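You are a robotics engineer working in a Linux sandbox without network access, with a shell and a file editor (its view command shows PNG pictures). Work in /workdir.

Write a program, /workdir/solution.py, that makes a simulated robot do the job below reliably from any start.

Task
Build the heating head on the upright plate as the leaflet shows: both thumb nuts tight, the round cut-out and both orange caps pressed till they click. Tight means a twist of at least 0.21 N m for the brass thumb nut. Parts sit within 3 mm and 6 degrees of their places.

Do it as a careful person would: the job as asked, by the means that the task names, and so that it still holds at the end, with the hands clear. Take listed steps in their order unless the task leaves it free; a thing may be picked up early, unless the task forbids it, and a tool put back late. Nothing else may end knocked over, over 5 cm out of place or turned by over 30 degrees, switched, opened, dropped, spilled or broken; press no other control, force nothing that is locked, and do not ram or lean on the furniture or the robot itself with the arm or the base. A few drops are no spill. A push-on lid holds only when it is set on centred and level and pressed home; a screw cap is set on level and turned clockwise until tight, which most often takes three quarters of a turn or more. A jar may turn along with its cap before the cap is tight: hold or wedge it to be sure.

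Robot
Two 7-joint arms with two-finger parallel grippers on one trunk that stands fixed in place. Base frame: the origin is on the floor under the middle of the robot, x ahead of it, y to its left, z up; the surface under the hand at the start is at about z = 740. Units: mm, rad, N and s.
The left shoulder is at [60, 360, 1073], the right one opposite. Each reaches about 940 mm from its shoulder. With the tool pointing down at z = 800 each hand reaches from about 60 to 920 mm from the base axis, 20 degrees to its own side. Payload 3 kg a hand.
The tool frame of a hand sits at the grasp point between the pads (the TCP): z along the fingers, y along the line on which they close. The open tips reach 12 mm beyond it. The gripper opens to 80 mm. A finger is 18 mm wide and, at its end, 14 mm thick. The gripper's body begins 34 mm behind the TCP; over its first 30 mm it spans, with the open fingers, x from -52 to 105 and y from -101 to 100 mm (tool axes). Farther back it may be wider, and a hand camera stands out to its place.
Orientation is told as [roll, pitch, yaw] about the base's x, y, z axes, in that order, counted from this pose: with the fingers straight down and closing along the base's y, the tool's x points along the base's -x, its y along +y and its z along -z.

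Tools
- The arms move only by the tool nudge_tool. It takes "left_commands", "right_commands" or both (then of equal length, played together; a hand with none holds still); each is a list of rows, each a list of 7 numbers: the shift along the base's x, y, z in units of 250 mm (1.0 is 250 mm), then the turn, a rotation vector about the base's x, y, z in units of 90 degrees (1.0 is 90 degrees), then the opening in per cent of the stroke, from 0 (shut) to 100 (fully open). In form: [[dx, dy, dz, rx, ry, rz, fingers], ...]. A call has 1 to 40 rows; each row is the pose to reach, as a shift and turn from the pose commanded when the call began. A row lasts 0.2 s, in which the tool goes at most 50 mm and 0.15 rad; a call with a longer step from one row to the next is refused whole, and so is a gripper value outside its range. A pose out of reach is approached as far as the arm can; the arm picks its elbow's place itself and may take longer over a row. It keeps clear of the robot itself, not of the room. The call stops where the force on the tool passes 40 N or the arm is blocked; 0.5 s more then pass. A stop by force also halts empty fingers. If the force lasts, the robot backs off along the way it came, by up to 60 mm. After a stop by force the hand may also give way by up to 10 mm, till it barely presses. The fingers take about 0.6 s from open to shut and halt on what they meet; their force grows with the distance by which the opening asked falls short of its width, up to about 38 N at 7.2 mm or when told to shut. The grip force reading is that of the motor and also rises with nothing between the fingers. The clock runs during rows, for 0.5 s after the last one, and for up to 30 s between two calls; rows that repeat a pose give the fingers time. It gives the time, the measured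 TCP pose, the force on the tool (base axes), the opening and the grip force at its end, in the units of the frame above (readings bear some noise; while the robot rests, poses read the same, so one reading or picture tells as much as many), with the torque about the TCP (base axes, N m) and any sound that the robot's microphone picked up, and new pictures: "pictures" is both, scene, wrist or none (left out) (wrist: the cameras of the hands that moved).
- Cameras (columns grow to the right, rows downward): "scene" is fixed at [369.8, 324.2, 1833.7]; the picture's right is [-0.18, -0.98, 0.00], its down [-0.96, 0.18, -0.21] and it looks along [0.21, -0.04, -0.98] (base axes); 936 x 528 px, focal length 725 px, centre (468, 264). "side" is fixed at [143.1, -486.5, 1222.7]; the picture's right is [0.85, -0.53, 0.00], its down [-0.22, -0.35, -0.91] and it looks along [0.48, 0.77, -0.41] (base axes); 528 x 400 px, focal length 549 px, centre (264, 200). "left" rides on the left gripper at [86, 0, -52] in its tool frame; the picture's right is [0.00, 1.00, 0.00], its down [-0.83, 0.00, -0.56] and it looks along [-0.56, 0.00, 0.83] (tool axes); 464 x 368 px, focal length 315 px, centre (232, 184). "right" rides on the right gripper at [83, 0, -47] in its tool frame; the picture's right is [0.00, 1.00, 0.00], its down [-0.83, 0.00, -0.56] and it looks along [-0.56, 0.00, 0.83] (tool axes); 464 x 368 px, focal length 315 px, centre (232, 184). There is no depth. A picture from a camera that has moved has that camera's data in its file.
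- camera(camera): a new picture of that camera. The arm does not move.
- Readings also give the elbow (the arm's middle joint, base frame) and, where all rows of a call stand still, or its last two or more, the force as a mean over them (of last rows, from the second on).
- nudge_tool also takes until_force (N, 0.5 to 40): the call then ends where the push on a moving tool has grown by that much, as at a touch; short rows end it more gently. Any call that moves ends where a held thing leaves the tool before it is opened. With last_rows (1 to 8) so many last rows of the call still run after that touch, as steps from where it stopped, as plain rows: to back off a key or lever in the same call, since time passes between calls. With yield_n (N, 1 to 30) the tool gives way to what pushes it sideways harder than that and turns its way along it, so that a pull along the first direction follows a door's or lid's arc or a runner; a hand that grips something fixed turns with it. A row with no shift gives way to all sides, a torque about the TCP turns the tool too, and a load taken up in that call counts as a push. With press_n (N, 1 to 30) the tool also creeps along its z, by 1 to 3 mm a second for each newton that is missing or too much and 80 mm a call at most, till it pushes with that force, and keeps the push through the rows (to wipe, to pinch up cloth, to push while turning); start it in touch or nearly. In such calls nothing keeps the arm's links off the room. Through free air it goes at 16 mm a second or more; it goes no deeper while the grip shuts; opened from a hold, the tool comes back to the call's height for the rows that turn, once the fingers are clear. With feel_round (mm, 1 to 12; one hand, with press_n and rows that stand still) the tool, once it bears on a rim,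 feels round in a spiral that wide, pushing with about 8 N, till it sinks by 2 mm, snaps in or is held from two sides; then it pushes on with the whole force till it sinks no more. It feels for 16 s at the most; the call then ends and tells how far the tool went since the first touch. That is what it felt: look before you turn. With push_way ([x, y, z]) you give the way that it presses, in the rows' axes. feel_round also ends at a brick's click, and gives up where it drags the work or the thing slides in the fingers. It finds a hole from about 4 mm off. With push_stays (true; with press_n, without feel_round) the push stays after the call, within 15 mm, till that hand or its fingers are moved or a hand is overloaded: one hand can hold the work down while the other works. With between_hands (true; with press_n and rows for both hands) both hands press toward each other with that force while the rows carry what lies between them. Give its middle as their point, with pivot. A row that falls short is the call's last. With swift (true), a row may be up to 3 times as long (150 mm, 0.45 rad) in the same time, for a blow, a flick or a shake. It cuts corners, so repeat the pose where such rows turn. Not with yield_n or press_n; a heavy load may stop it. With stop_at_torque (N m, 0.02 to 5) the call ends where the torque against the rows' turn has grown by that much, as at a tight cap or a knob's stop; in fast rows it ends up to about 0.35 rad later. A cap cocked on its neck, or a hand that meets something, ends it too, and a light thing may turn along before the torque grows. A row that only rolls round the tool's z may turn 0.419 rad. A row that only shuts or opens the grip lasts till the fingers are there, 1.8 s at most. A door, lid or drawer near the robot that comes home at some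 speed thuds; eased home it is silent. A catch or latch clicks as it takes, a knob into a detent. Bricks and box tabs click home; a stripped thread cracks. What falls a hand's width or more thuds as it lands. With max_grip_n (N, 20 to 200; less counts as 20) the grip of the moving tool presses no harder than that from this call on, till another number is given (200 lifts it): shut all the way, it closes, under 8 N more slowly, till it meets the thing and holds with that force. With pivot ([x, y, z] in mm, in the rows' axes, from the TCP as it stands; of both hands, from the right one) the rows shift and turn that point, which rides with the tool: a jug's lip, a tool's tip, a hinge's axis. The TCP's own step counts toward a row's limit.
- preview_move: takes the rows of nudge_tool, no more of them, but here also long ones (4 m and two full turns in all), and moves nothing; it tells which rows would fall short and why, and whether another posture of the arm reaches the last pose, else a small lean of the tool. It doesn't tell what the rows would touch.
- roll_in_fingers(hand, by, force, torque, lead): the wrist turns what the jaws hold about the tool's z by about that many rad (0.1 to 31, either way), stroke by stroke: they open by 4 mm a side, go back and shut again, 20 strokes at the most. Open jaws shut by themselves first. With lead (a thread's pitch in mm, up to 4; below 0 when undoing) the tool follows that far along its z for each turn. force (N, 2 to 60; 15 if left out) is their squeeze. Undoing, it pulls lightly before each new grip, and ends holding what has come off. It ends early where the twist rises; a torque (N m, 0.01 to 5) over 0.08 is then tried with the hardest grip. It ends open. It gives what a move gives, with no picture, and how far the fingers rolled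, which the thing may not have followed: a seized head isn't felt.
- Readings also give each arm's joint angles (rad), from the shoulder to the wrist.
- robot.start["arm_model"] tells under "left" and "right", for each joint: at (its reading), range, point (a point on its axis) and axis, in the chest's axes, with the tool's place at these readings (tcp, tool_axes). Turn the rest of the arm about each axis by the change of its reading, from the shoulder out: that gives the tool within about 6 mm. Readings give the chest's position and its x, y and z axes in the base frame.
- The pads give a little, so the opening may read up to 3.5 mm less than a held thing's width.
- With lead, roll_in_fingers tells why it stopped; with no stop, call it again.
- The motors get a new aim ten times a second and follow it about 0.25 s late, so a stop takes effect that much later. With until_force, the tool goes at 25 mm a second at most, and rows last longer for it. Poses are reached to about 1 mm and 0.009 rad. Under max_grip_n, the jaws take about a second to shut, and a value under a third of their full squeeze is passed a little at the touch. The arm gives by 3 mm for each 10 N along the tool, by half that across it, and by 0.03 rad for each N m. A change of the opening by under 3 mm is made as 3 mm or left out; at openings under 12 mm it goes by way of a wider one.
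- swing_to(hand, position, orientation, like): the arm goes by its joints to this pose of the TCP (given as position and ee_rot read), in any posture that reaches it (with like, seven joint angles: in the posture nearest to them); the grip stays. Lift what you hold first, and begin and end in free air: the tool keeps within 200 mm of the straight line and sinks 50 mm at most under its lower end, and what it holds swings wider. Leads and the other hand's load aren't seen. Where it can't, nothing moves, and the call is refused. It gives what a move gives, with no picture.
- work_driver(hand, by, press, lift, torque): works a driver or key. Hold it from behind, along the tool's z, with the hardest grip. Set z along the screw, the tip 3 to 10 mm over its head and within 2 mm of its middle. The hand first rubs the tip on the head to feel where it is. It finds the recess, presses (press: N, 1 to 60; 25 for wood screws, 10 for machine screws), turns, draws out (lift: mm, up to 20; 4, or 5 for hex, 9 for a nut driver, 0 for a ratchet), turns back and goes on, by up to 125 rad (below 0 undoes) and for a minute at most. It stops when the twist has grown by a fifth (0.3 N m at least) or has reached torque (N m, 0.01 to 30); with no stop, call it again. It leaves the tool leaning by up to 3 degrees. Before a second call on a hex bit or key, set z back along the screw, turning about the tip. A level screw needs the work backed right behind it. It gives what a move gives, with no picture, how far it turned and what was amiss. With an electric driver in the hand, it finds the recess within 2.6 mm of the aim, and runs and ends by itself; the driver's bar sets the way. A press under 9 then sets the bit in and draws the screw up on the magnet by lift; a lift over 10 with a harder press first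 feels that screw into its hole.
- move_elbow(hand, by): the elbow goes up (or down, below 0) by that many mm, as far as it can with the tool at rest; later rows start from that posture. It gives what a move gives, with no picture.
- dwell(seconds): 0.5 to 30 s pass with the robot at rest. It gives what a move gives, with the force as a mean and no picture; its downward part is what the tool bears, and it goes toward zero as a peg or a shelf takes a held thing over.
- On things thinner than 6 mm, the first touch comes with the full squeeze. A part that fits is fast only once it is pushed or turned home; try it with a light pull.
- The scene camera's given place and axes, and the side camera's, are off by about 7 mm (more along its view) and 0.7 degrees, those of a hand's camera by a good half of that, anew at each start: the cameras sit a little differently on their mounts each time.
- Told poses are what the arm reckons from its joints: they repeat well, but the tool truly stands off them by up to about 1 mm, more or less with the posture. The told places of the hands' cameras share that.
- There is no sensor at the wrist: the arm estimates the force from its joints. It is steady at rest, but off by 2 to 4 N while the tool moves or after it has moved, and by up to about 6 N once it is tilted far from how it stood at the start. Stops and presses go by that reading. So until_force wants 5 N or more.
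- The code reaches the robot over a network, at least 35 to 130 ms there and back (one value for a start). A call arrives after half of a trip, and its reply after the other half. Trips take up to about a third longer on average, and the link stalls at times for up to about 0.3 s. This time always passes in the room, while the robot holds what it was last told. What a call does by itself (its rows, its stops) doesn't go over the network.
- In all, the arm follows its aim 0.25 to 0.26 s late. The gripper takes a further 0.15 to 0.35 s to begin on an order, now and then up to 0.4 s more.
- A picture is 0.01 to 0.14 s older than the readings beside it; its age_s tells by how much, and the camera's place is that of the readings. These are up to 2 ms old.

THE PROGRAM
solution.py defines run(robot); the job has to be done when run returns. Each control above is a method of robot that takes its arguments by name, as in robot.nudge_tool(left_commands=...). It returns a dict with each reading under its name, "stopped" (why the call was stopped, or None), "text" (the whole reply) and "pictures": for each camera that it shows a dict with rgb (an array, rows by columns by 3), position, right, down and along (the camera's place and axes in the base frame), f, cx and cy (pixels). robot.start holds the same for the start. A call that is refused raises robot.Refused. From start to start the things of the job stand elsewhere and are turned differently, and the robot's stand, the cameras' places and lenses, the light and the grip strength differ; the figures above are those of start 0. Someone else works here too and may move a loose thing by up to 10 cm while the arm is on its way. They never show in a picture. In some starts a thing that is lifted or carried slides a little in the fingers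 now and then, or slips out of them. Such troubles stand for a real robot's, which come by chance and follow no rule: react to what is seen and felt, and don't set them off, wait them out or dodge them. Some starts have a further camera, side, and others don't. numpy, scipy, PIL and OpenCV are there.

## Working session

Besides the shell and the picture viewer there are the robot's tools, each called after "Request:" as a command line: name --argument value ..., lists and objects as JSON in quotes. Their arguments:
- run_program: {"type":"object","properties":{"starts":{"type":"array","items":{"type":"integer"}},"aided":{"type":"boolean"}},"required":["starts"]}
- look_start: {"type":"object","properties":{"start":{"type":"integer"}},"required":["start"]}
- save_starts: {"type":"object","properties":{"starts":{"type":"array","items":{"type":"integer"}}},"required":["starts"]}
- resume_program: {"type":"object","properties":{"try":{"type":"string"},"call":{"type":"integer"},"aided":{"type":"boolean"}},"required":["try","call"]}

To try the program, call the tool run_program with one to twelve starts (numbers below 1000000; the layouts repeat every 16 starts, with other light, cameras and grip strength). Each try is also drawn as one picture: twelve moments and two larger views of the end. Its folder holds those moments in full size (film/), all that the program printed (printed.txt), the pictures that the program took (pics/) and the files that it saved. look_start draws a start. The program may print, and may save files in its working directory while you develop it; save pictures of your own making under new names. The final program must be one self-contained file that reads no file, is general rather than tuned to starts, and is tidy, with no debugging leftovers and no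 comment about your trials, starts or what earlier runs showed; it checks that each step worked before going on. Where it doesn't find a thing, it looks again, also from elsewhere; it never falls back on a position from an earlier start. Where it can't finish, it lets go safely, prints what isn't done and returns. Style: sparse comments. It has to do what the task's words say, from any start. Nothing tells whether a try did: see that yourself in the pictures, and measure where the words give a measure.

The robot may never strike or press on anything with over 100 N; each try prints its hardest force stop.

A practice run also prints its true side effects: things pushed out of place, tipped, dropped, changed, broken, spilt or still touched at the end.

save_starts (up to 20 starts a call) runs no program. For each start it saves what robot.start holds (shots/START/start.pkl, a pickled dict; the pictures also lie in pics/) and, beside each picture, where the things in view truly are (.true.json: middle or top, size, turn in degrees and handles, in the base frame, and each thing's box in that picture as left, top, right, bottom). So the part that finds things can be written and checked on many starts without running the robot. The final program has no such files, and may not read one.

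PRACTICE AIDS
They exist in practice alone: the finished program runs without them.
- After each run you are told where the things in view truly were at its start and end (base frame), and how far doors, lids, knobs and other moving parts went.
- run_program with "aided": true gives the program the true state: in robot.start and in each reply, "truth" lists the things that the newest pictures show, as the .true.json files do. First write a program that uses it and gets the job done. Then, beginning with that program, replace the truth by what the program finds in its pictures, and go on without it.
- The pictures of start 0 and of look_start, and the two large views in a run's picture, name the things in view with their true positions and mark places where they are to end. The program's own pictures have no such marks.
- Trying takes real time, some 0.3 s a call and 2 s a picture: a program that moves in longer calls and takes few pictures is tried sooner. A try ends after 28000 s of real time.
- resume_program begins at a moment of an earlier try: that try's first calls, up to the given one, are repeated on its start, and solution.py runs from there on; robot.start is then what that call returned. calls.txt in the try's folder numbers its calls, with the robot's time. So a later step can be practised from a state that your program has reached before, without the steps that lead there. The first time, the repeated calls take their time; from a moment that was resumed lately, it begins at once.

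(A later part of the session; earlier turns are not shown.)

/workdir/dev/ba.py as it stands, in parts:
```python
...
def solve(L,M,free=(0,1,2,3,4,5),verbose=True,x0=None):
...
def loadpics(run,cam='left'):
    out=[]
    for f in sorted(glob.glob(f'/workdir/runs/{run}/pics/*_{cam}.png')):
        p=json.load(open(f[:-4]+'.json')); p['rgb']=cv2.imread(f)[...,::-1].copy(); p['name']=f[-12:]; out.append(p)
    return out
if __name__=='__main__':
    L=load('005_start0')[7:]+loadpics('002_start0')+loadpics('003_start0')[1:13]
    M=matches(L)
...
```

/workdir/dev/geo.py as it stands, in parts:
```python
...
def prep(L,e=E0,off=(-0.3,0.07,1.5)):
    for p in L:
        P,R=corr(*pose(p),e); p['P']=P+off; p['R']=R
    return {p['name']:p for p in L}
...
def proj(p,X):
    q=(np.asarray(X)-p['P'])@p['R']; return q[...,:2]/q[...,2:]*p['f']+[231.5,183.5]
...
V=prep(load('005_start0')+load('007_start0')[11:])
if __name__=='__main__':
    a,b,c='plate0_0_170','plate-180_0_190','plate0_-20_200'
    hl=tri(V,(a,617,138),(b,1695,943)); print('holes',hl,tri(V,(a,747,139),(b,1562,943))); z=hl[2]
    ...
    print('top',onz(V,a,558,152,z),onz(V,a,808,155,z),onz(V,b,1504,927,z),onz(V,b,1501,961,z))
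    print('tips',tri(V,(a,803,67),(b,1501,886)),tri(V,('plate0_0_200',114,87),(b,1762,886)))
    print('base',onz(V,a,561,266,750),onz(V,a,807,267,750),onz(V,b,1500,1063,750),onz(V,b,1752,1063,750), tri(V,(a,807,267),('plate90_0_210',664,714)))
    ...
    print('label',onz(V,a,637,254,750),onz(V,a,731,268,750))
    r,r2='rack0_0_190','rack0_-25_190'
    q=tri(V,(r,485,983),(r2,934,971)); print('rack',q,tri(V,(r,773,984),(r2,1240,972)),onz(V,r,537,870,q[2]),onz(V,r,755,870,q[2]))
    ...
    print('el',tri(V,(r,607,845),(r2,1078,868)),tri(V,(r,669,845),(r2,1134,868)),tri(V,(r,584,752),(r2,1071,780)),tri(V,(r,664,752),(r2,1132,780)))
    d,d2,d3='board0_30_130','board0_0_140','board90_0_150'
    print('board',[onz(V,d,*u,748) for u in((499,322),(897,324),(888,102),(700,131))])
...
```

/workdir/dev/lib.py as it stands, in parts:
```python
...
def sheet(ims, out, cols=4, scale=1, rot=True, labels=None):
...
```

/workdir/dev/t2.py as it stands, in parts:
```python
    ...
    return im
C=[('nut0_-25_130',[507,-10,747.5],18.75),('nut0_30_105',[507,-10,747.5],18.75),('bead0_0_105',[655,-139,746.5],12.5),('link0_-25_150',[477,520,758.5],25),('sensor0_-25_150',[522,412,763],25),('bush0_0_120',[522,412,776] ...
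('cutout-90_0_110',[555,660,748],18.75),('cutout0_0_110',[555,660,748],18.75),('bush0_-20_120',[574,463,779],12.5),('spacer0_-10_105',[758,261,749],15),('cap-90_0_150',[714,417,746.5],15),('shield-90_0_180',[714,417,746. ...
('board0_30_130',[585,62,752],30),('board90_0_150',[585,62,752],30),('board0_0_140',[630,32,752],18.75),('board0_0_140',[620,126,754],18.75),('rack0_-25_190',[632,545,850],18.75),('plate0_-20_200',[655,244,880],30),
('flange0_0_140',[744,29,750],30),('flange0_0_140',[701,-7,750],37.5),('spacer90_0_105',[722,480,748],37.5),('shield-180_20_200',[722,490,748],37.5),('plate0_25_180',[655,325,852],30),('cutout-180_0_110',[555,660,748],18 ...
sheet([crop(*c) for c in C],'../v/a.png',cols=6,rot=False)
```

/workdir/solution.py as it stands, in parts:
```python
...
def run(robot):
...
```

View /workdir/v/a.png

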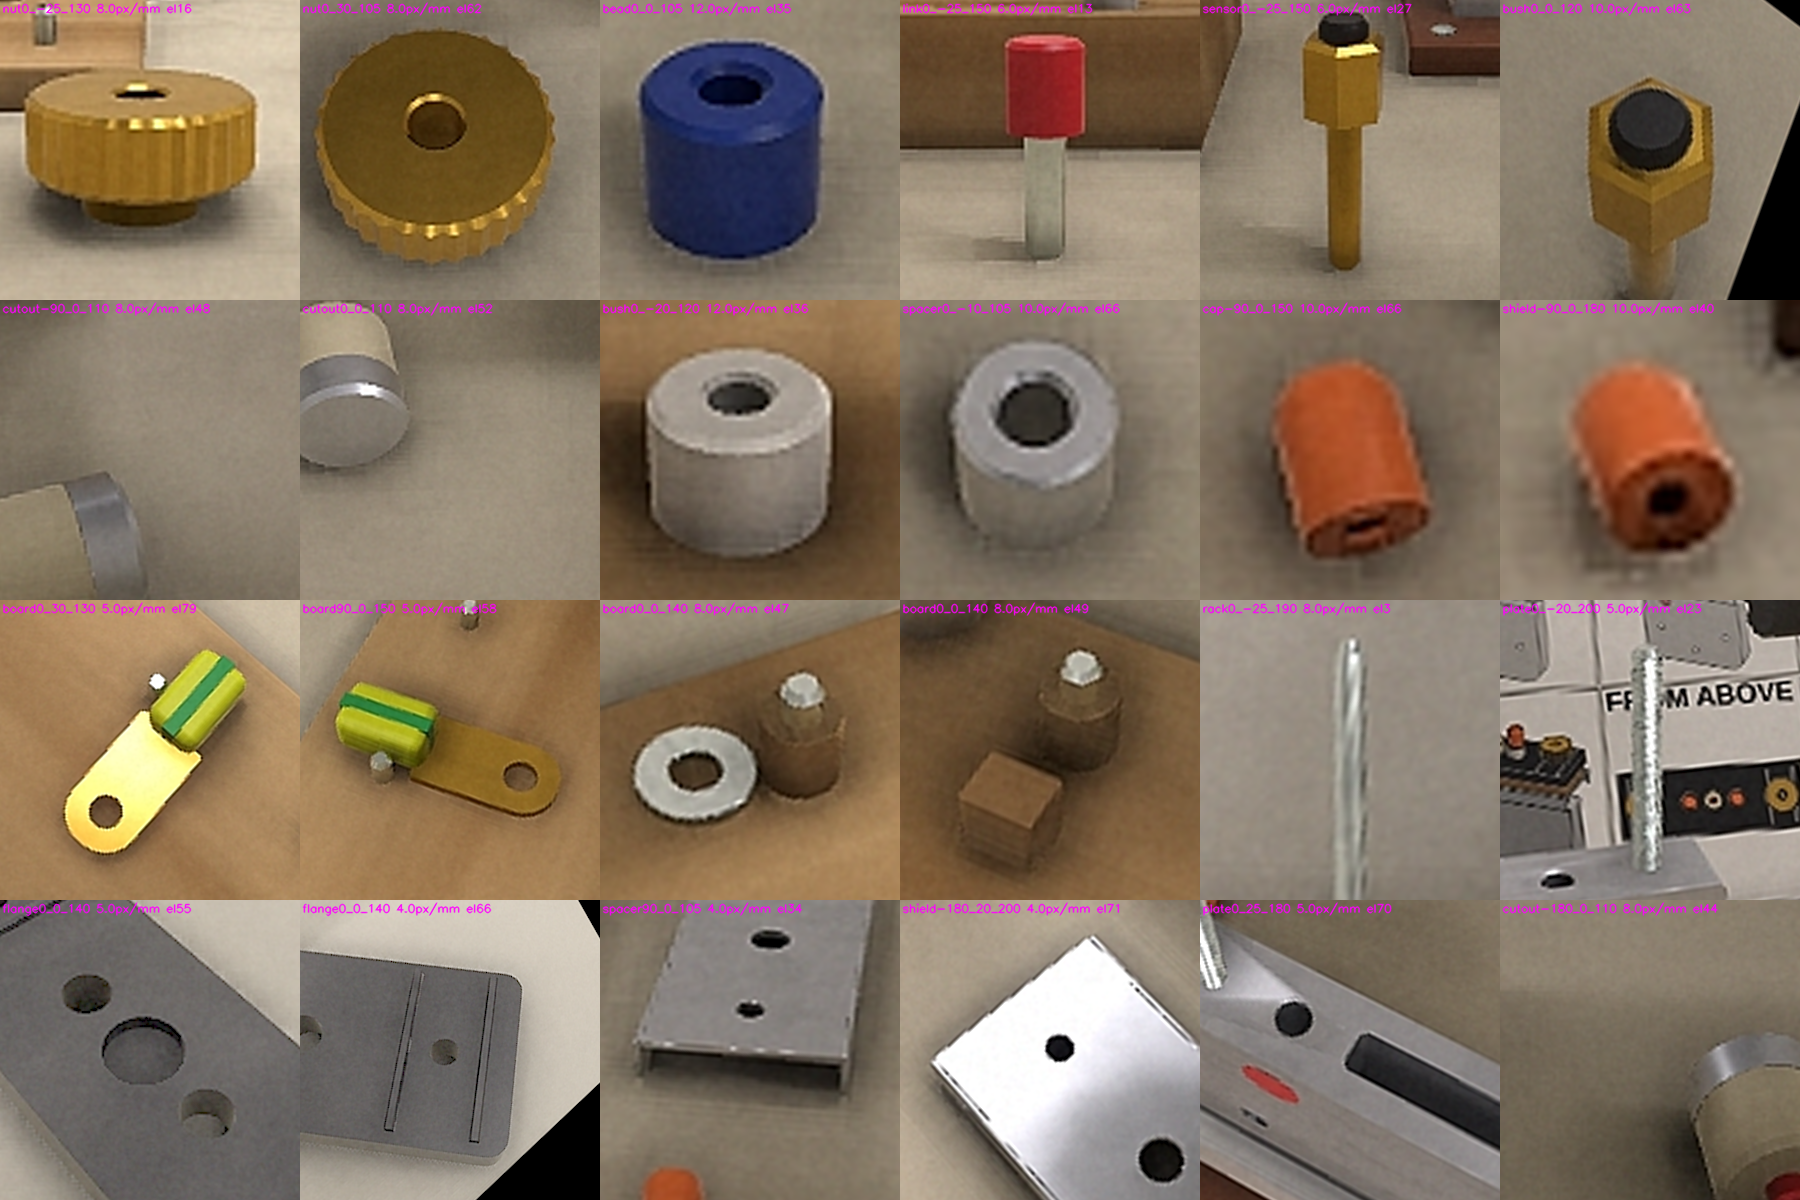

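```bash
cd /workdir; cat > src/a_shapes.py <<'EOF'
"""Builds the heating head on the upright plate with the left arm.

A small segmentation network labels the hand camera's pictures, shape models are fitted to
those labels, and each part is picked and placed along collision-checked moves.
Units are mm, rad and N; a pose is a 4x4 matrix in the base frame.
"""
import base64
import itertools
import lzma

import cv2
import numpy as np
from scipy import ndimage
from scipy.spatial.transform import Rotation

cv2.setNumThreads(1)

# ---------------------------------------------------------------- poses

X, Y, Z = np.eye(3)
DEG = np.pi / 180


def pose(position=(0, 0, 0), rotation=None):
    result = np.eye(4)
    result[:3, 3] = position
    if rotation is not None:
        result[:3, :3] = rotation
    return result


def shift(x=0.0, y=0.0, z=0.0):
    return pose((x, y, z))


def spin(vector):
    return cv2.Rodrigues(np.asarray(vector, float))[0]


def turn(axis, angle):
    return pose(rotation=spin(np.multiply(axis, angle)))


def rotvec(matrix):
    return Rotation.from_matrix(matrix[:3, :3]).as_rotvec()


def inverse(frame):
    back = frame[:3, :3].T
    return pose(-back @ frame[:3, 3], back)


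def apply(frame, points):
    return np.asarray(points) @ frame[:3, :3].T + frame[:3, 3]


def norm(vector):
    return float(np.linalg.norm(vector))


def unit(vector):
    return np.asarray(vector, float) / max(norm(vector), 1e-9)


def angle_between(a, b):
    return float(np.arccos(np.clip(unit(a) @ unit(b), -1, 1)))


def wrap(angle):
    return (angle + np.pi) % (2 * np.pi) - np.pi


def heading(vector):
    return float(np.arctan2(vector[1], vector[0]))


# ---------------------------------------------------------------- shapes

CLASSES = ("background rubber base plate rod wood tube link sensor bead spacer shield pad "
           "flange tag washer nut cutout bush cap leaflet clutter").split()
SIDE, FACE, MARK = range(3)
STUD, WELL, PIN = 56.0, 37.0, 19.0


class Mesh:
    """Triangles, each labelled with a class and with the kind of surface that it is."""

    def __init__(self, triangles, labels):
        self.triangles = np.asarray(triangles, float).reshape(-1, 3, 3)
        self.labels = np.broadcast_to(labels, len(self.triangles))

    def __add__(self, other):
        return join([self, other])

    def at(self, frame):
        return Mesh(apply(frame, self.triangles), self.labels)


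def join(meshes):
    return Mesh(np.concatenate([m.triangles for m in meshes]), np.concatenate([m.labels for m in meshes]))


def label(name, kind):
    return CLASSES.index(name) * 3 + kind


def band(lower, upper, name, kind):
    """The surface between two closed loops that run counterclockwise about z."""
    lower_next, upper_next = np.roll(lower, -1, 0), np.roll(upper, -1, 0)
    triangles = np.concatenate([np.stack([lower, lower_next, upper_next], 1),
                                np.stack([lower, upper_next, upper], 1)])
    area = np.cross(triangles[:, 1] - triangles[:, 0], triangles[:, 2] - triangles[:, 0])
    return Mesh(triangles[np.abs(area).sum(1) > 1e-6], label(name, kind))


def loop(outline, z):
    return np.column_stack([outline, np.full(len(outline), z)])


def circle(radius, count=24):
    angles = np.arange(count) * 2 * np.pi / count
    return np.column_stack([np.cos(angles), np.sin(angles)]) * radius * (1.006 if count == 24 else 1)


def rectangle(x, y, corner=0.0):
    signs = np.array([(1, 1), (-1, 1), (-1, -1), (1, -1)])
    if not corner:
        return signs * (x, y)
    angles = (np.arange(4)[:, None] + np.linspace(0, 1, 5)) * np.pi / 2
    arcs = np.stack([np.cos(angles), np.sin(angles)], -1) * corner
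    return (arcs + signs[:, None] * (x - corner, y - corner)).reshape(-1, 2)


def lid(outline, z, name, kind, up=True):
    rim, centre = loop(outline, z), loop(outline * 0 + outline.mean(0), z)
    return band(rim, centre, name, kind) if up else band(centre, rim, name, kind)


def prism(outline, low, high, name, ends=FACE):
    return (band(loop(outline, low), loop(outline, high), name, SIDE)
            + lid(outline, high, name, ends) + lid(outline, low, name, ends, False))


def lathe(name, profile, marks=(), count=24):
    """A turned shape from (radius, z) points; marks are the numbers of its marked segments."""
    return join([band(loop(circle(r0, count), z0), loop(circle(r1, count), z1), name,
                      MARK if i in marks else FACE if z0 == z1 else SIDE)
                 for i, ((r0, z0), (r1, z1)) in enumerate(zip(profile, profile[1:]))])


def sleeve(name, radius, height, bore, chamfer):
    return lathe(name, [(0, 0), (bore, 0), (radius - chamfer, 0), (radius, chamfer), (radius, height - chamfer),
                        (radius - chamfer, height), (bore, height), (0, height)], (0, 6))


def openings(name, holes, low, high):
    return join([lid(circle(radius) + (0, y), z, name, MARK, up)
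                 for y, radius in holes for z, up in ((high + 0.05, True), (low - 0.05, False)) if np.isfinite(z)])


def four_holes(outer, inner):
    return [(-STUD, outer), (-PIN, inner), (PIN, inner), (STUD, outer)]


def rod(radius, low, high, tip):
    return lathe("rod", [(radius, low), (radius, high - tip), (radius - 0.5 * tip, high), (0, high + 0.01)], count=12)


def element_mesh():
    angles = np.linspace(0, np.pi, 9)
    spokes = np.column_stack([0 * angles, -np.cos(angles), -np.sin(angles)])
    spokes = np.vstack([spokes[:1], spokes, spokes[-1:]])
    centres = spokes * PIN + (0, 0, PIN + 3.7)
    centres[[0, -1], 2] = 62
    section = circle(3.7, 12)
    rings = [c + section[:, :1] * X - section[:, 1:] * s for c, s in zip(centres, spokes)]
    pieces = [band(b, a, "tube", SIDE) for a, b in zip(rings, rings[1:])]
    for y in (-PIN, PIN):
        pieces += [lid(section + (0, y), 62, "tube", SIDE), rod(2, 62, 120, 2.5).at(shift(y=y))]
    return join(pieces)


def tag_mesh():
    ring = circle(8)
    blade = np.vstack([ring[18:], ring[:7], [(-18, 8), (-18, -8)]])
    return (prism(blade, 0, 2, "tag") + openings("tag", [(0, 3.4)], 0, 2)
            + prism(rectangle(5, 6, 2.5), -38, -18, "tag", SIDE).at(shift(z=5) @ turn(Y, 90 * DEG)))


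def plate_mesh():
    """The origin lies in the middle of the top; the red dot faces -x and lies towards +y."""
    dot = lid(circle(6.5), 0, "plate", MARK).at(shift(-11.05, WELL, -13) @ turn(Y, -90 * DEG))
    return join([prism(rectangle(11, 69), -80, 0, "plate"), dot,
                 openings("plate", [(-WELL, 3.6), (WELL, 4.1)], -np.inf, 0),
                 lid(rectangle(4.3, 24, 3), 0.05, "plate", MARK),
                 rod(2.9, 0, 48, 1.2).at(shift(y=STUD)), rod(2.9, 0, 48, 1.2).at(shift(y=-STUD)),
                 prism(rectangle(20, 78), -102, -78, "plate"), prism(rectangle(42, 95), -112, -102, "base")])


BOARD_PEGS = [(-28, y, 2.2, 13) for y in (-66, -22, 22, 66)] + [(26, y, 5, 21) for y in (-50, 50)] + [(8, 50, 5, 16)]


def board_mesh():
    pieces = [prism(rectangle(48, 84), 0, 8, "wood")]
    pieces += [prism(circle(2.2, 8) + (x, y), 8, top, "rod", SIDE) for x, y, _, top in BOARD_PEGS[:6]]
    pieces += [prism(circle(5, 12) + (x, y), 8, 16, "wood", SIDE) for x, y, _, _ in BOARD_PEGS[4:6]]
    return join(pieces + [prism(rectangle(4, 5) + BOARD_PEGS[6][:2], 8, 16, "wood", SIDE)])


def rack_mesh():
    holes = openings("wood", [(-62, 4.8), (-22, 4.8), (22, 3.8), (62, 3.4)], -np.inf, 33).at(shift(-29))
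    return prism(rectangle(48, 80), 0, 33, "wood") + holes + lid(rectangle(4.5, 24) + (29, 0), 33.05, "wood", MARK)


LEAFLET_LEAN, LEAFLET_WIDTH, LEAFLET_HEIGHT = 56 * DEG, 430.0, 304.0

MESHES = {
    "plate": plate_mesh(), "rack": rack_mesh(), "board": board_mesh(),
    "leaflet": prism(rectangle(LEAFLET_HEIGHT / 2, LEAFLET_WIDTH / 2), -2, 0, "leaflet", SIDE).at(
        turn(Y, -LEAFLET_LEAN) @ shift(LEAFLET_HEIGHT / 2)),
    "element": element_mesh(), "tag": tag_mesh(),
    "link": lathe("link", [(0, 0), (3.4, 0.01), (3.4, 21), (6.5, 21.01), (6.5, 36.2), (5.7, 37), (0, 37)]),
    "sensor": lathe("sensor", [(0, 0), (2.2, 0.01), (3, 1), (3, 30)])
    + lathe("sensor", [(0, 30), (6.5, 30.01), (6.5, 42), (5.5, 43), (0, 43.01)], count=6)
    + lathe("sensor", [(4, 43), (4, 45.3), (3.4, 46), (0, 46)], (0, 1, 2)),
    "bead": sleeve("bead", 7.5, 13, 3.5, 0.7),
    "spacer": sleeve("spacer", 8, 18, 4.5, 0.7),
    "washer": sleeve("washer", 8, 2, 3.4, 0.3),
    "nut": lathe("nut", [(0, 0), (3.7, 0), (7, 0), (7, 5), (13.3, 5), (14, 5.7), (14, 14.3), (13.3, 15),
                         (3.7, 15), (0, 15)], (0, 8)),
    "cutout": lathe("cutout", [(0, 0), (7.2, 0), (8, 0.8), (8, 6), (8, 16.3), (7.3, 17), (2.7, 17), (2.7, 20),
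                               (0, 20.01)], (1, 2)),
    "bush": lathe("bush", [(0, 0), (3, 0), (4.5, 0), (4.5, 7), (7.5, 7), (7.5, 18.3), (6.8, 19), (3.4, 19),
                           (0, 19)], (0, 7)),
    "cap": lathe("cap", [(0, 0), (3.2, 0), (6.5, 0), (6.5, 14), (4.7, 16), (0, 16)], (0,)),
    "shield": prism(rectangle(26.5, 74), 10, 12, "shield") + openings("shield", four_holes(3.5, 5.5), 10, 12)
    + join([prism(rectangle(1, 74) + (x, 0), 0, 10, "shield", SIDE) for x in (-25.5, 25.5)]),
    "pad": prism(rectangle(22, 72, 3), 0, 10, "pad") + openings("pad", four_holes(3.5, 5.5), 0, 10),
    "flange": prism(rectangle(25, 74, 6), 0, 11, "flange") + openings("flange", four_holes(3.4, 5), 0, 11)
    + openings("flange", [(0, 8.3)], -np.inf, 11)
    + join([prism(rectangle(21, 1) + (0, y), 11, 13, "flange", SIDE) for y in (-66.5, -45.5, 45.5, 66.5)]),
}


def finger_mesh():
    """The finger on the +y side of the tool frame, with the jaws shut."""
    across = turn(X, -90 * DEG)
    rubber = prism(rectangle(9, 9.2, 2.5) + (0, -2.9), 0, 7.6, "rubber", SIDE).at(across)
    tip = prism(rectangle(8.7, 9.2, 2.5) + (0, -2.9), 7.6, 12, "background", SIDE).at(across)
    knee, root = rectangle(8.7, 2.5) + (0, 10.1), rectangle(10.5, 4.5) + (0, 21)
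    return rubber + tip + band(loop(root, -26), loop(knee, -6.3), "background", SIDE)


FINGER = finger_mesh()


def fingers(width):
    one = FINGER.at(shift(y=width / 2))
    return one + one.at(turn(Z, np.pi))


def expand(counts):
    """For runs of the given lengths: each item's run and its place in that run."""
    owner = np.repeat(np.arange(len(counts)), counts)
    return owner, np.arange(len(owner)) - (np.cumsum(counts) - counts)[owner]


def rasterize(triangles, focal, centre, size):
    """Per pixel, the number of the nearest triangle (-1 for none) and its inverse depth."""
    width, height = size
    ids = np.flatnonzero(triangles[:, :, 2].min(1) > 5)
    near = 1 / triangles[ids, :, 2]
    u = triangles[ids, :, 0] * near * focal + centre[0]
    v = triangles[ids, :, 1] * near * focal + centre[1]
    a, b = np.roll(v, 1, 1) - np.roll(v, -1, 1), np.roll(u, -1, 1) - np.roll(u, 1, 1)
    c = np.roll(u, 1, 1) * np.roll(v, -1, 1) - np.roll(u, -1, 1) * np.roll(v, 1, 1)
    area = c.sum(1)
    top, bottom = np.ceil(v.min(1)).clip(0, height), np.floor(v.max(1)).clip(-1, height - 1)
    keep = (area > 1e-6) & (bottom >= top) & (u.max(1) >= 0) & (u.min(1) < width)
    ids, near, a, b, c, area, top, bottom = (item[keep] for item in (ids, near, a, b, c, area, top, bottom))
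    owner, row = expand((bottom - top + 1).astype(int))
    y = top[owner] + row
    slope, offset = a[owner], b[owner] * y[:, None] + c[owner]
    cut = -offset / np.where(np.abs(slope) > 1e-9, slope, 1)
    left = np.ceil(np.where(slope > 1e-9, cut, 0).max(1)).clip(0, width)
    right = np.floor(np.where(slope < -1e-9, cut, width).min(1)).clip(-1, width - 1)
    weight = (near / area[:, None])[owner] * 2.0 ** 30
    step = (slope * weight).sum(1)
    first = step * left + (offset * weight).sum(1)
    span, column = expand((right - left + 1).clip(0).astype(int))
    keys = (first[span] + step[span] * column).astype(np.int64) << 20 | (ids[owner] + 1)[span]
    buffer = np.zeros(width * height, np.int64)
    np.maximum.at(buffer, (y * width + left).astype(int)[span] + column, keys)
    buffer = buffer.reshape(height, width)
    return (buffer & 0xFFFFF) - 1, (buffer >> 20) / 2.0 ** 30
EOF
cd dev; cat > ovl.py <<'EOF'
import sys; sys.path.insert(0,'/workdir/src')
from geo import *
from geo import pose as campose
from a_shapes import *
def overlay(p,mesh,Xc,half,size=440,gam=1,name=''):
    """zoomed crop around world point with label edges"""
    uv=proj(p,Xc); z=(np.array(Xc)-p['P'])@p['R'][:,2]; k=size/(2*half*p['f']/z)
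    M=np.array([[k,0,size/2-k*uv[0]],[0,k,size/2-k*uv[1]]])
    im=cv2.warpAffine(p['rgb'],M,(size,size),flags=cv2.INTER_CUBIC)
    im=(255*(im/255.)**gam).astype('u1')
    idx,_=rasterize((mesh.triangles-p['P'])@p['R'],p['f']*k,M@[231.5,183.5,1],(size,size))
    lab=np.where(idx>=0,mesh.labels[idx]+1,0)
    e=np.zeros(lab.shape,bool); e[1:]|=lab[1:]!=lab[:-1]; e[:,1:]|=lab[:,1:]!=lab[:,:-1]
    yy,xx=np.mgrid[:size,:size]; e&=((xx//3+yy//3)%2==0)
    im[e]=(0,255,0); im=np.ascontiguousarray(im[::-1,::-1])
    cv2.putText(im,f'{name or p["name"]} {size/2/half:.1f}px/mm',(2,12),0,.4,(255,0,255),1,cv2.LINE_AA)
    return im
def at(n,x,y,z,yaw=0): return MESHES[n].at(shift(x,y,z)@turn(Z,yaw*DEG))
if __name__=='__main__':
    S=join([at('plate',655.1,300.5,852.5),at('rack',603,525.5,740),at('board',602,75.8,740),at('element',632,525,744),at('bush',574,463,766),at('bush',574,503,766),
      at('pad',571,252,740,5),at('flange',744,29,740,-50),at('shield',722,548,740,-1),at('leaflet',804.5,336.5,741,-3.4),at('tag',600,63.7,748,3),at('washer',632,38,748)])
    C=[('plate0_0_170',[655,300,820],110),('plate-180_0_190',[655,300,820],110),('plate90_25_200',[655,300,820],110),('plate-90_0_210',[655,300,820],110),
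       ('plate0_25_180',[655,325,852],50),('rack0_0_190',[603,525,800],110),('board0_0_140',[602,76,750],100),('link0_-25_150',[880,336,850],260),
       ('flange0_0_140',[744,29,750],85),('shield-180_20_200',[722,548,750],85),('pad0_0_200',[571,252,750],85),('el-180_0_180',[603,525,800],110)]
    sheet([overlay(V[n],S,x,h,gam=.5 if 'flan' in n else 1) for n,x,h in C],'../v/a.png',cols=4,rot=False)
EOF
python3 ovl.py
```

```text
(no output)
```

View /workdir/v/a.png

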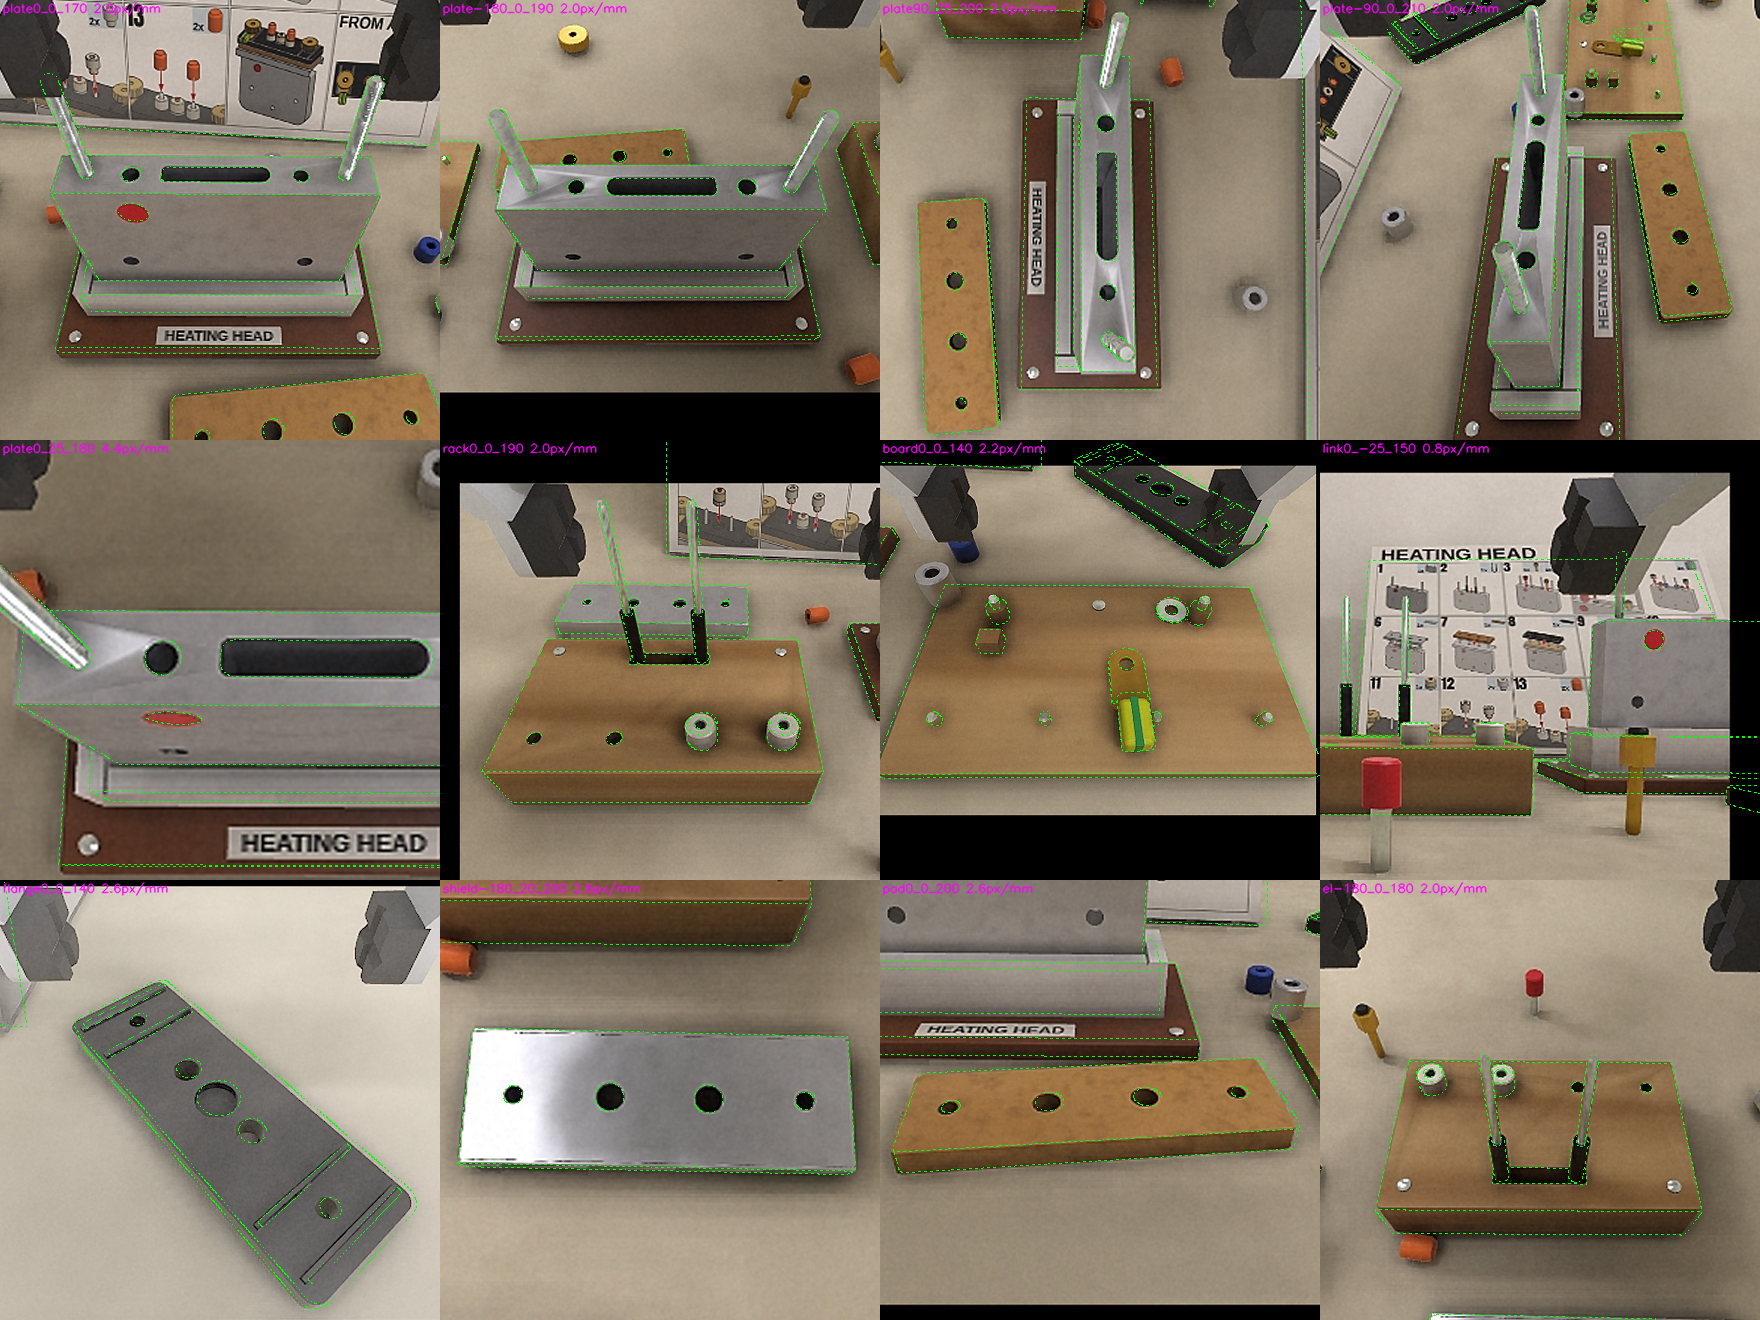

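```bash
cd /workdir/dev; cat > dims.py <<'EOF'
from ovl import *
from scipy.ndimage import map_coordinates, gaussian_filter
def edges(mesh,occ,p,k=3):
    T=(np.concatenate([mesh.triangles,occ.triangles]) -p['P'])@p['R']; n=len(mesh.triangles)
    if T[:n,:,2].min()<20: return None
    uv=T[:n,:,:2]/T[:n,:,2:]*p['f']+[231.5,183.5]
    lo=np.maximum(uv.reshape(-1,2).min(0)-3,3); hi=np.minimum(uv.reshape(-1,2).max(0)+3,[460,364])
    if (hi-lo).min()<8: return None
    idx,iz=rasterize(T,p['f']*k,(np.array([231.5,183.5])-lo)*k,((hi-lo)*k).astype(int))
    N=np.cross(T[:,1]-T[:,0],T[:,2]-T[:,0]); N/=np.linalg.norm(N,axis=1,keepdims=True); lab=np.r_[mesh.labels,occ.labels]
    out=[]
    for dy,dx in((0,1),(1,0)):
        a=idx[:idx.shape[0]-dy,:idx.shape[1]-dx]; b=idx[dy:,dx:]; za=iz[:idx.shape[0]-dy,:idx.shape[1]-dx]; zb=iz[dy:,dx:]
        y,x=np.nonzero(a!=b); A,B=a[y,x],b[y,x]; za,zb=za[y,x],zb[y,x]
        m=(A<0)|(B<0)|(lab[A]//3!=lab[B]//3)|((lab[A]%3==2)!=(lab[B]%3==2))|((N[A]*N[B]).sum(1)<.5)
        t=np.where(za>zb,A,B); t=np.where((lab[A]%3==2)&(A>=0)&(zb<za*1.02),A,np.where((lab[B]%3==2)&(B>=0)&(za<zb*1.02),B,t)); m&=t<n
        out.append(np.c_[t,(x+dx/2)/k+lo[0],(y+dy/2)/k+lo[1]][m][::3])
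    o=np.vstack(out); t=o[:,0].astype(int); q=o[:,1:]
    if not len(t): return None
    a=uv[t]; d=np.roll(a,-1,1)-a; s=np.clip(((q[:,None]-a)*d).sum(2)/((d*d).sum(2)+1e-9),0,1); dist=np.linalg.norm(a+s[...,None]*d-q[:,None],axis=2)
    e=dist.argmin(1); i=np.arange(len(t)); s=s[i,e]; d=d[i,e]; z=T[t,e,2]; z2=T[t,(e+1)%3,2]; s=s*z/(s*z+(1-s)*z2)
    ok=dist[i,e]<.4; nn=np.c_[d[:,1],-d[:,0]]/(np.linalg.norm(d,axis=1,keepdims=True)+1e-9)
    return t[ok],e[ok],s[ok],nn[ok]
def fit(fn,x0,views,occ=None,name='',rng=(3,2,1.5,1.5),show=True):
    keys=list(x0); x=np.array([x0[k] for k in keys],float); F=lambda x:fn(**dict(zip(keys,x)))
    for r in rng:
        m=F(x); ms=[F(x+np.eye(len(x))[i]*.02) for i in range(len(x))]; Js=[];rs=[];ws=[]
        for p in views:
            o=FING(p) if occ is None else occ+FING(p)
            E=edges(m,o,p)
            if E is None or len(E[0])<5: continue
            t,e,s,nn=E
            pt=lambda m:proj(p,m.triangles[t,e]*(1-s[:,None])+m.triangles[t,(e+1)%3]*s[:,None])
            u=pt(m); J=np.stack([((pt(k)-u)*nn).sum(1)/.02 for k in ms],1)
            g=np.arange(-r-.5,r+.51,.125); Q=u[:,None]+g[None,:,None]*nn[:,None]
            if 'sm' not in p: p['sm']=gaussian_filter(p['rgb'].astype('f'),(.6,.6,0))
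            pr=cv2.remap(p['sm'],Q[...,0].astype('f'),Q[...,1].astype('f'),cv2.INTER_CUBIC)
            G=np.linalg.norm(pr[:,8:]-pr[:,:-8],axis=2); j=G.argmax(1); gm=G.max(1); ok=(j>0)&(j<G.shape[1]-1)&(gm>8)
            Js.append(J[ok]); rs.append(g[4:-4][j][ok]); ws.append(np.minimum(gm[ok]/30,1))
        J=np.vstack(Js); rr=np.hstack(rs); w0=np.hstack(ws); dx=np.zeros(len(x))
        for _ in range(8):
            w=w0/(1+((rr-J@dx)/.6)**2); H=J.T@(J*w[:,None])+np.eye(len(x))*.3; dx=np.linalg.solve(H,J.T@(w*rr))
        x+=dx
    if show: print(name,len(rr),'med%.2f'%np.median(np.abs(rr-J@dx)),' '.join(f'{k}={v:.2f}' for k,v in zip(keys,x)))
    return dict(zip(keys,x))
MOUNT=pose((86.35,0,-52.1),np.array([[0,1,0],[-.827,0,-.562],[-.562,0,.827]]).T)
def toolpose(p):
    P,R=campose(p); return pose(P+[-.3,.07,1.5],R)@inverse(MOUNT)
def FING(p):
    big=prism(rectangle(12,16)+(0,13),-30,14,'background').at(shift(y=p['last']['left_width']/2)); return (big+big.at(turn(Z,np.pi))).at(toolpose(p))
def near(X,d=260): return [p for p in V.values() if np.linalg.norm(p['P']-X)<d]
def P4(x,y,z,yaw=0): return shift(x,y,z)@turn(Z,yaw*DEG)
if __name__=='__main__':
    PL=at('plate',655.1,300.5,852.5); RK=at('rack',603,525.5,740); EL=at('element',632,525,744); BD=at('board',602,75.8,740)
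    pv=[p for n,p in V.items() if n.startswith('plate')]
    def f(x,y,z,yaw,t,l,well,r1,r2,sw,sl,st,sh,sr,dz,dr):
        return join([prism(rectangle(t,l),-80,0,'plate'),lid(circle(dr),0,'plate',MARK).at(shift(-t-.05,well,dz)@turn(Y,-90*DEG)),openings('plate',[(-well,r1),(well,r2)],-np.inf,0),lid(rectangle(sw,sl,3),.05,'plate',MARK),rod(sr,0,sh,1.2).at(shift(y=st)),rod(sr,0,sh,1.2).at(shift(y=-st))]).at(P4(x,y,z,yaw))
    H=prism(rectangle(20,80),750,778,'clutter').at(shift(655,300.5))
    fit(f,dict(x=655.1,y=300.5,z=852.5,yaw=0,t=11,l=69,well=37,r1=3.6,r2=4.1,sw=4.3,sl=24,st=56,sh=48,sr=2.9,dz=-13,dr=6.5),pv,H,'plate')
    top=prism(rectangle(11,69),778,852.5,'clutter').at(shift(655,300.5)); allp=near([655,300,800],300)
    fit(lambda x,y,a,b,z,ha,hb,hz:(prism(rectangle(a,b),740,z,'base')+prism(rectangle(ha,hb),z,hz,'plate')).at(shift(x,y)),dict(x=655,y=300.5,a=42,b=95,z=750,ha=20,hb=80,hz=778),allp,top,'base')
    fit(lambda x,y,a,b,z,z0:prism(rectangle(a,b),z0,z,'wood').at(shift(x,y)),dict(x=603,y=525.5,a=48,b=80,z=773,z0=740),near([603,525,800]),PL+EL,'rack')
    fit(lambda x,y,a,b,z:prism(rectangle(a,b),740,z,'wood').at(shift(x,y)),dict(x=602,y=75.8,a=48,b=84,z=748),near([602,75,760],330),PL,'board')
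    fit(lambda x,y,d,r,z,rp,zt:join([(lathe('tube',[(r,775),(r,z),(0,z)])+rod(rp,z,zt,2.5)).at(shift(x,y+s*d)) for s in(-1,1)]),dict(x=632,y=525,d=19,r=3.7,z=806,rp=2,zt=864),near([632,525,830],220),PL,'element')
    fit(lambda x,y,yaw,a,b,z,s,p,r1,r2,rc:(prism(rectangle(a,b,6),740,z,'flange')+openings('flange',[(-s,r1),(-p,r2),(0,rc),(p,r2),(s,r1)],-np.inf,z)).at(P4(x,y,0,yaw)),dict(x=744,y=29,yaw=-50,a=25,b=74,z=751,s=56,p=19,r1=3.4,r2=5,rc=8.3),near([744,29,750],330),PL,'flange')
    fit(lambda x,y,yaw,a,b,z,s,p,r1,r2:(prism(rectangle(a,b,3),740,z,'pad')+openings('pad',[(-s,r1),(-p,r2),(p,r2),(s,r1)],-np.inf,z)).at(P4(x,y,0,yaw)),dict(x=571,y=252,yaw=5,a=22,b=72,z=750,s=56,p=19,r1=3.4,r2=5.5),near([571,252,750],300),PL,'pad')
    fit(lambda x,y,yaw,a,b,z,s,p,r1,r2:(prism(rectangle(a,b),740,z,'pad')+openings('pad',[(-s,r1),(-p,r2),(p,r2),(s,r1)],-np.inf,z)).at(P4(x,y,0,yaw)),dict(x=722,y=548,yaw=-1,a=26.5,b=74,z=752,s=56,p=19,r1=3.4,r2=5.5),near([722,548,750],300),PL+RK+EL,'shield')
    fit(lambda x,y,z0,r,z,b:sleeve('bead',r,z-z0,b,.7).at(shift(x,y,z0)),dict(x=655,y=-139,z0=740,r=7.5,z=753,b=3),near([655,-139,750]),None,'bead')
    fit(lambda x,y,z0,r,z,b:sleeve('bead',r,z-z0,b,.7).at(shift(x,y,z0)),dict(x=758,y=261,z0=740,r=8,z=758,b=4),near([758,261,750]),PL,'spacer')
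    fit(lambda x,y,z0,r,z,b:sleeve('bead',r,z-z0,b,.7).at(shift(x,y,z0)),dict(x=574,y=463,z0=773,r=7.5,z=785,b=3),near([574,463,780],200),PL+EL,'bush')
    fit(lambda x,y,z,r,b:sleeve('bead',r,z-748,b,.3).at(shift(x,y,748)),dict(x=632,y=38,z=750,r=8,b=3.3),near([632,38,750],210),None,'washer')
    fit(lambda x,y,rh,z1,r,z,b:lathe('nut',[(0,740),(rh,740),(rh,z1),(r-.7,z1),(r,z1+.7),(r,z-.7),(r-.7,z),(b,z),(0,z)],(7,)).at(shift(x,y)),dict(x=507,y=-10,rh=7,z1=745,r=14,z=755,b=3.5),near([507,-10,750],210),None,'nut')
    fit(lambda x,y,rs,z1,r,z:lathe('link',[(0,740),(rs,740),(rs,z1),(r,z1),(r,z-.8),(r-.8,z),(0,z)]).at(shift(x,y)),dict(x=477,y=520,rs=3.4,z1=761,r=6.5,z=777),near([477,520,750],260),RK,'link')
    fit(lambda x,y,yaw,rs,z1,r,z,rt,zt:(lathe('link',[(0,740),(rs,740),(rs,z1)])+lathe('link',[(0,z1),(r,z1),(r,z-1),(r-1,z),(0,z)],count=6)+lathe('nut',[(rt,z),(rt,zt-.7),(rt-.6,zt),(0,zt)])).at(P4(x,y,0,yaw)),dict(x=522,y=412,yaw=21,rs=3,z1=770,r=6.5,z=783,rt=4,zt=786),near([522,412,760],200),RK,'sensor')
    c=tri(V,('cutout0_30_110',1116,545),('cutout-90_0_110',1612,581)); print(c)
    fit(lambda x,y,z,yaw,r,zs,h,rb,hb:lathe('cutout',[(0,0),(r-.8,0),(r,.8),(r,zs),(r,h-.7),(r-.7,h),(rb,h),(rb,hb),(0,hb)],(2,)).at(P4(x,y,z,yaw)@turn(Y,90*DEG)@shift(z=-8.5)),dict(x=c[0],y=c[1],z=748,yaw=10,r=8,zs=6,h=17,rb=2.7,hb=20),near(c,160),None,'cutout')
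    fit(lambda x,y,z,yaw,r,h,b:lathe('cap',[(0,0),(b,0),(r,0),(r,h-2),(r-1.8,h),(0,h)],(0,)).at(P4(x,y,z,yaw)@turn(Y,90*DEG)@shift(z=-8)),dict(x=714,y=417,z=746.5,yaw=-75,r=6.5,h=16,b=2.5),near([714,417,746],260),PL+RK+EL,'cap')
    fit(lambda x,y,yaw,r,t,b,e,s0,s1,w,h,zc:(prism(np.vstack([circle(r)[18:],circle(r)[:7],[(-e,r),(-e,-r)]]),0,t,'tag')+openings('tag',[(0,b)],0,t)+prism(rectangle(h,w,2.5),-s1,-s0,'cap',SIDE).at(shift(z=zc)@turn(Y,90*DEG))).at(P4(x,y,748,yaw)),dict(x=600,y=63.7,yaw=3,r=8,t=2,b=3.4,e=18,s0=18,s1=38,w=6,h=5,zc=5),[p for n,p in V.items() if n.startswith('board')],None,'tag')
    fit(lambda x,y,z,yaw,lean,w,h:prism(rectangle(h/2,w/2),-2,0,'leaflet').at(P4(x,y,z,yaw)@turn(Y,-lean*DEG)@shift(h/2)),dict(x=804.5,y=336.5,z=741,yaw=-3.4,lean=56,w=420,h=330),list(prep(loadpics('002_start0')).values())+[V['link0_-25_150'],V['rack0_-25_190']][:0] if 0 else [V['link0_-25_150'],V['rack0_-25_190'],V['spacer0_-10_105'],V['el0_-10_160'],V['plate0_0_200'],V['sensor0_-25_150']],PL+RK,'leaflet',rng=(12,8,5,3,2,2))
EOF
python3 dims.py
```

```text
plate 16626 med0.36 x=655.25 y=300.81 z=853.10 yaw=0.04 t=11.09 l=69.94 well=37.03 r1=3.33 r2=3.80 sw=4.43 sl=23.39 st=55.89 sh=48.24 sr=2.77 dz=-13.82 dr=6.95
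base 24348 med0.25 x=655.06 y=300.67 a=44.75 b=94.60 z=749.22 ha=21.45 hb=80.42 hz=779.76
rack 13557 med0.40 x=602.15 y=525.92 a=47.89 b=79.81 z=773.56 z0=739.83
board 7329 med0.37 x=601.91 y=75.77 a=47.78 b=83.67 z=747.30
element 5331 med0.49 x=632.32 y=526.03 d=18.96 r=3.86 z=807.92 rp=1.98 zt=863.73
flange 4989 med0.23 x=744.27 y=30.26 yaw=-49.78 a=24.99 b=73.81 z=749.72 s=55.87 p=18.96 r1=3.57 r2=5.35 rc=8.38
pad 7687 med0.24 x=570.81 y=253.24 yaw=5.41 a=21.94 b=71.96 z=749.87 s=55.93 p=18.98 r1=3.54 r2=5.35
shield 6667 med0.37 x=721.62 y=548.31 yaw=-1.05 a=26.40 b=74.14 z=751.21 s=56.02 p=19.04 r1=3.47 r2=5.26
bead 698 med0.23 x=654.90 y=-137.54 z0=740.12 r=7.29 z=753.12 b=3.35
spacer 326 med0.29 x=758.60 y=262.38 z0=738.74 r=7.94 z=755.85 b=3.57
bush 1443 med0.41 x=573.95 y=464.00 z0=773.18 r=7.55 z=784.52 b=2.55
washer 697 med0.25 x=632.20 y=38.42 z=748.94 r=7.70 b=3.42
nut 1020 med0.44 x=506.39 y=-8.40 rh=6.91 z1=745.52 r=13.91 z=755.07 b=3.30
link 465 med0.36 x=476.74 y=520.91 rs=3.34 z1=762.08 r=6.35 z=777.07
sensor 1463 med0.44 x=521.91 y=413.03 yaw=33.41 rs=2.77 z1=769.76 r=6.67 z=782.18 rt=3.78 zt=785.52
[566.9 674.8 748.4]
cutout 1099 med0.37 x=566.80 y=674.55 z=747.64 yaw=11.02 r=7.88 zs=6.13 h=16.63 rb=2.46 hb=19.71
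cap 597 med0.33 x=714.07 y=417.37 z=745.73 yaw=-75.28 r=6.46 h=15.99 b=0.34
tag 1540 med0.25 x=599.95 y=63.69 yaw=2.85 r=7.93 t=1.01 b=3.40 e=19.06 s0=19.26 s1=37.61 w=6.11 h=4.44 zc=4.24
leaflet 2569 med0.25 x=802.73 y=344.23 z=745.60 yaw=-4.34 lean=59.71 w=410.00 h=295.90
```

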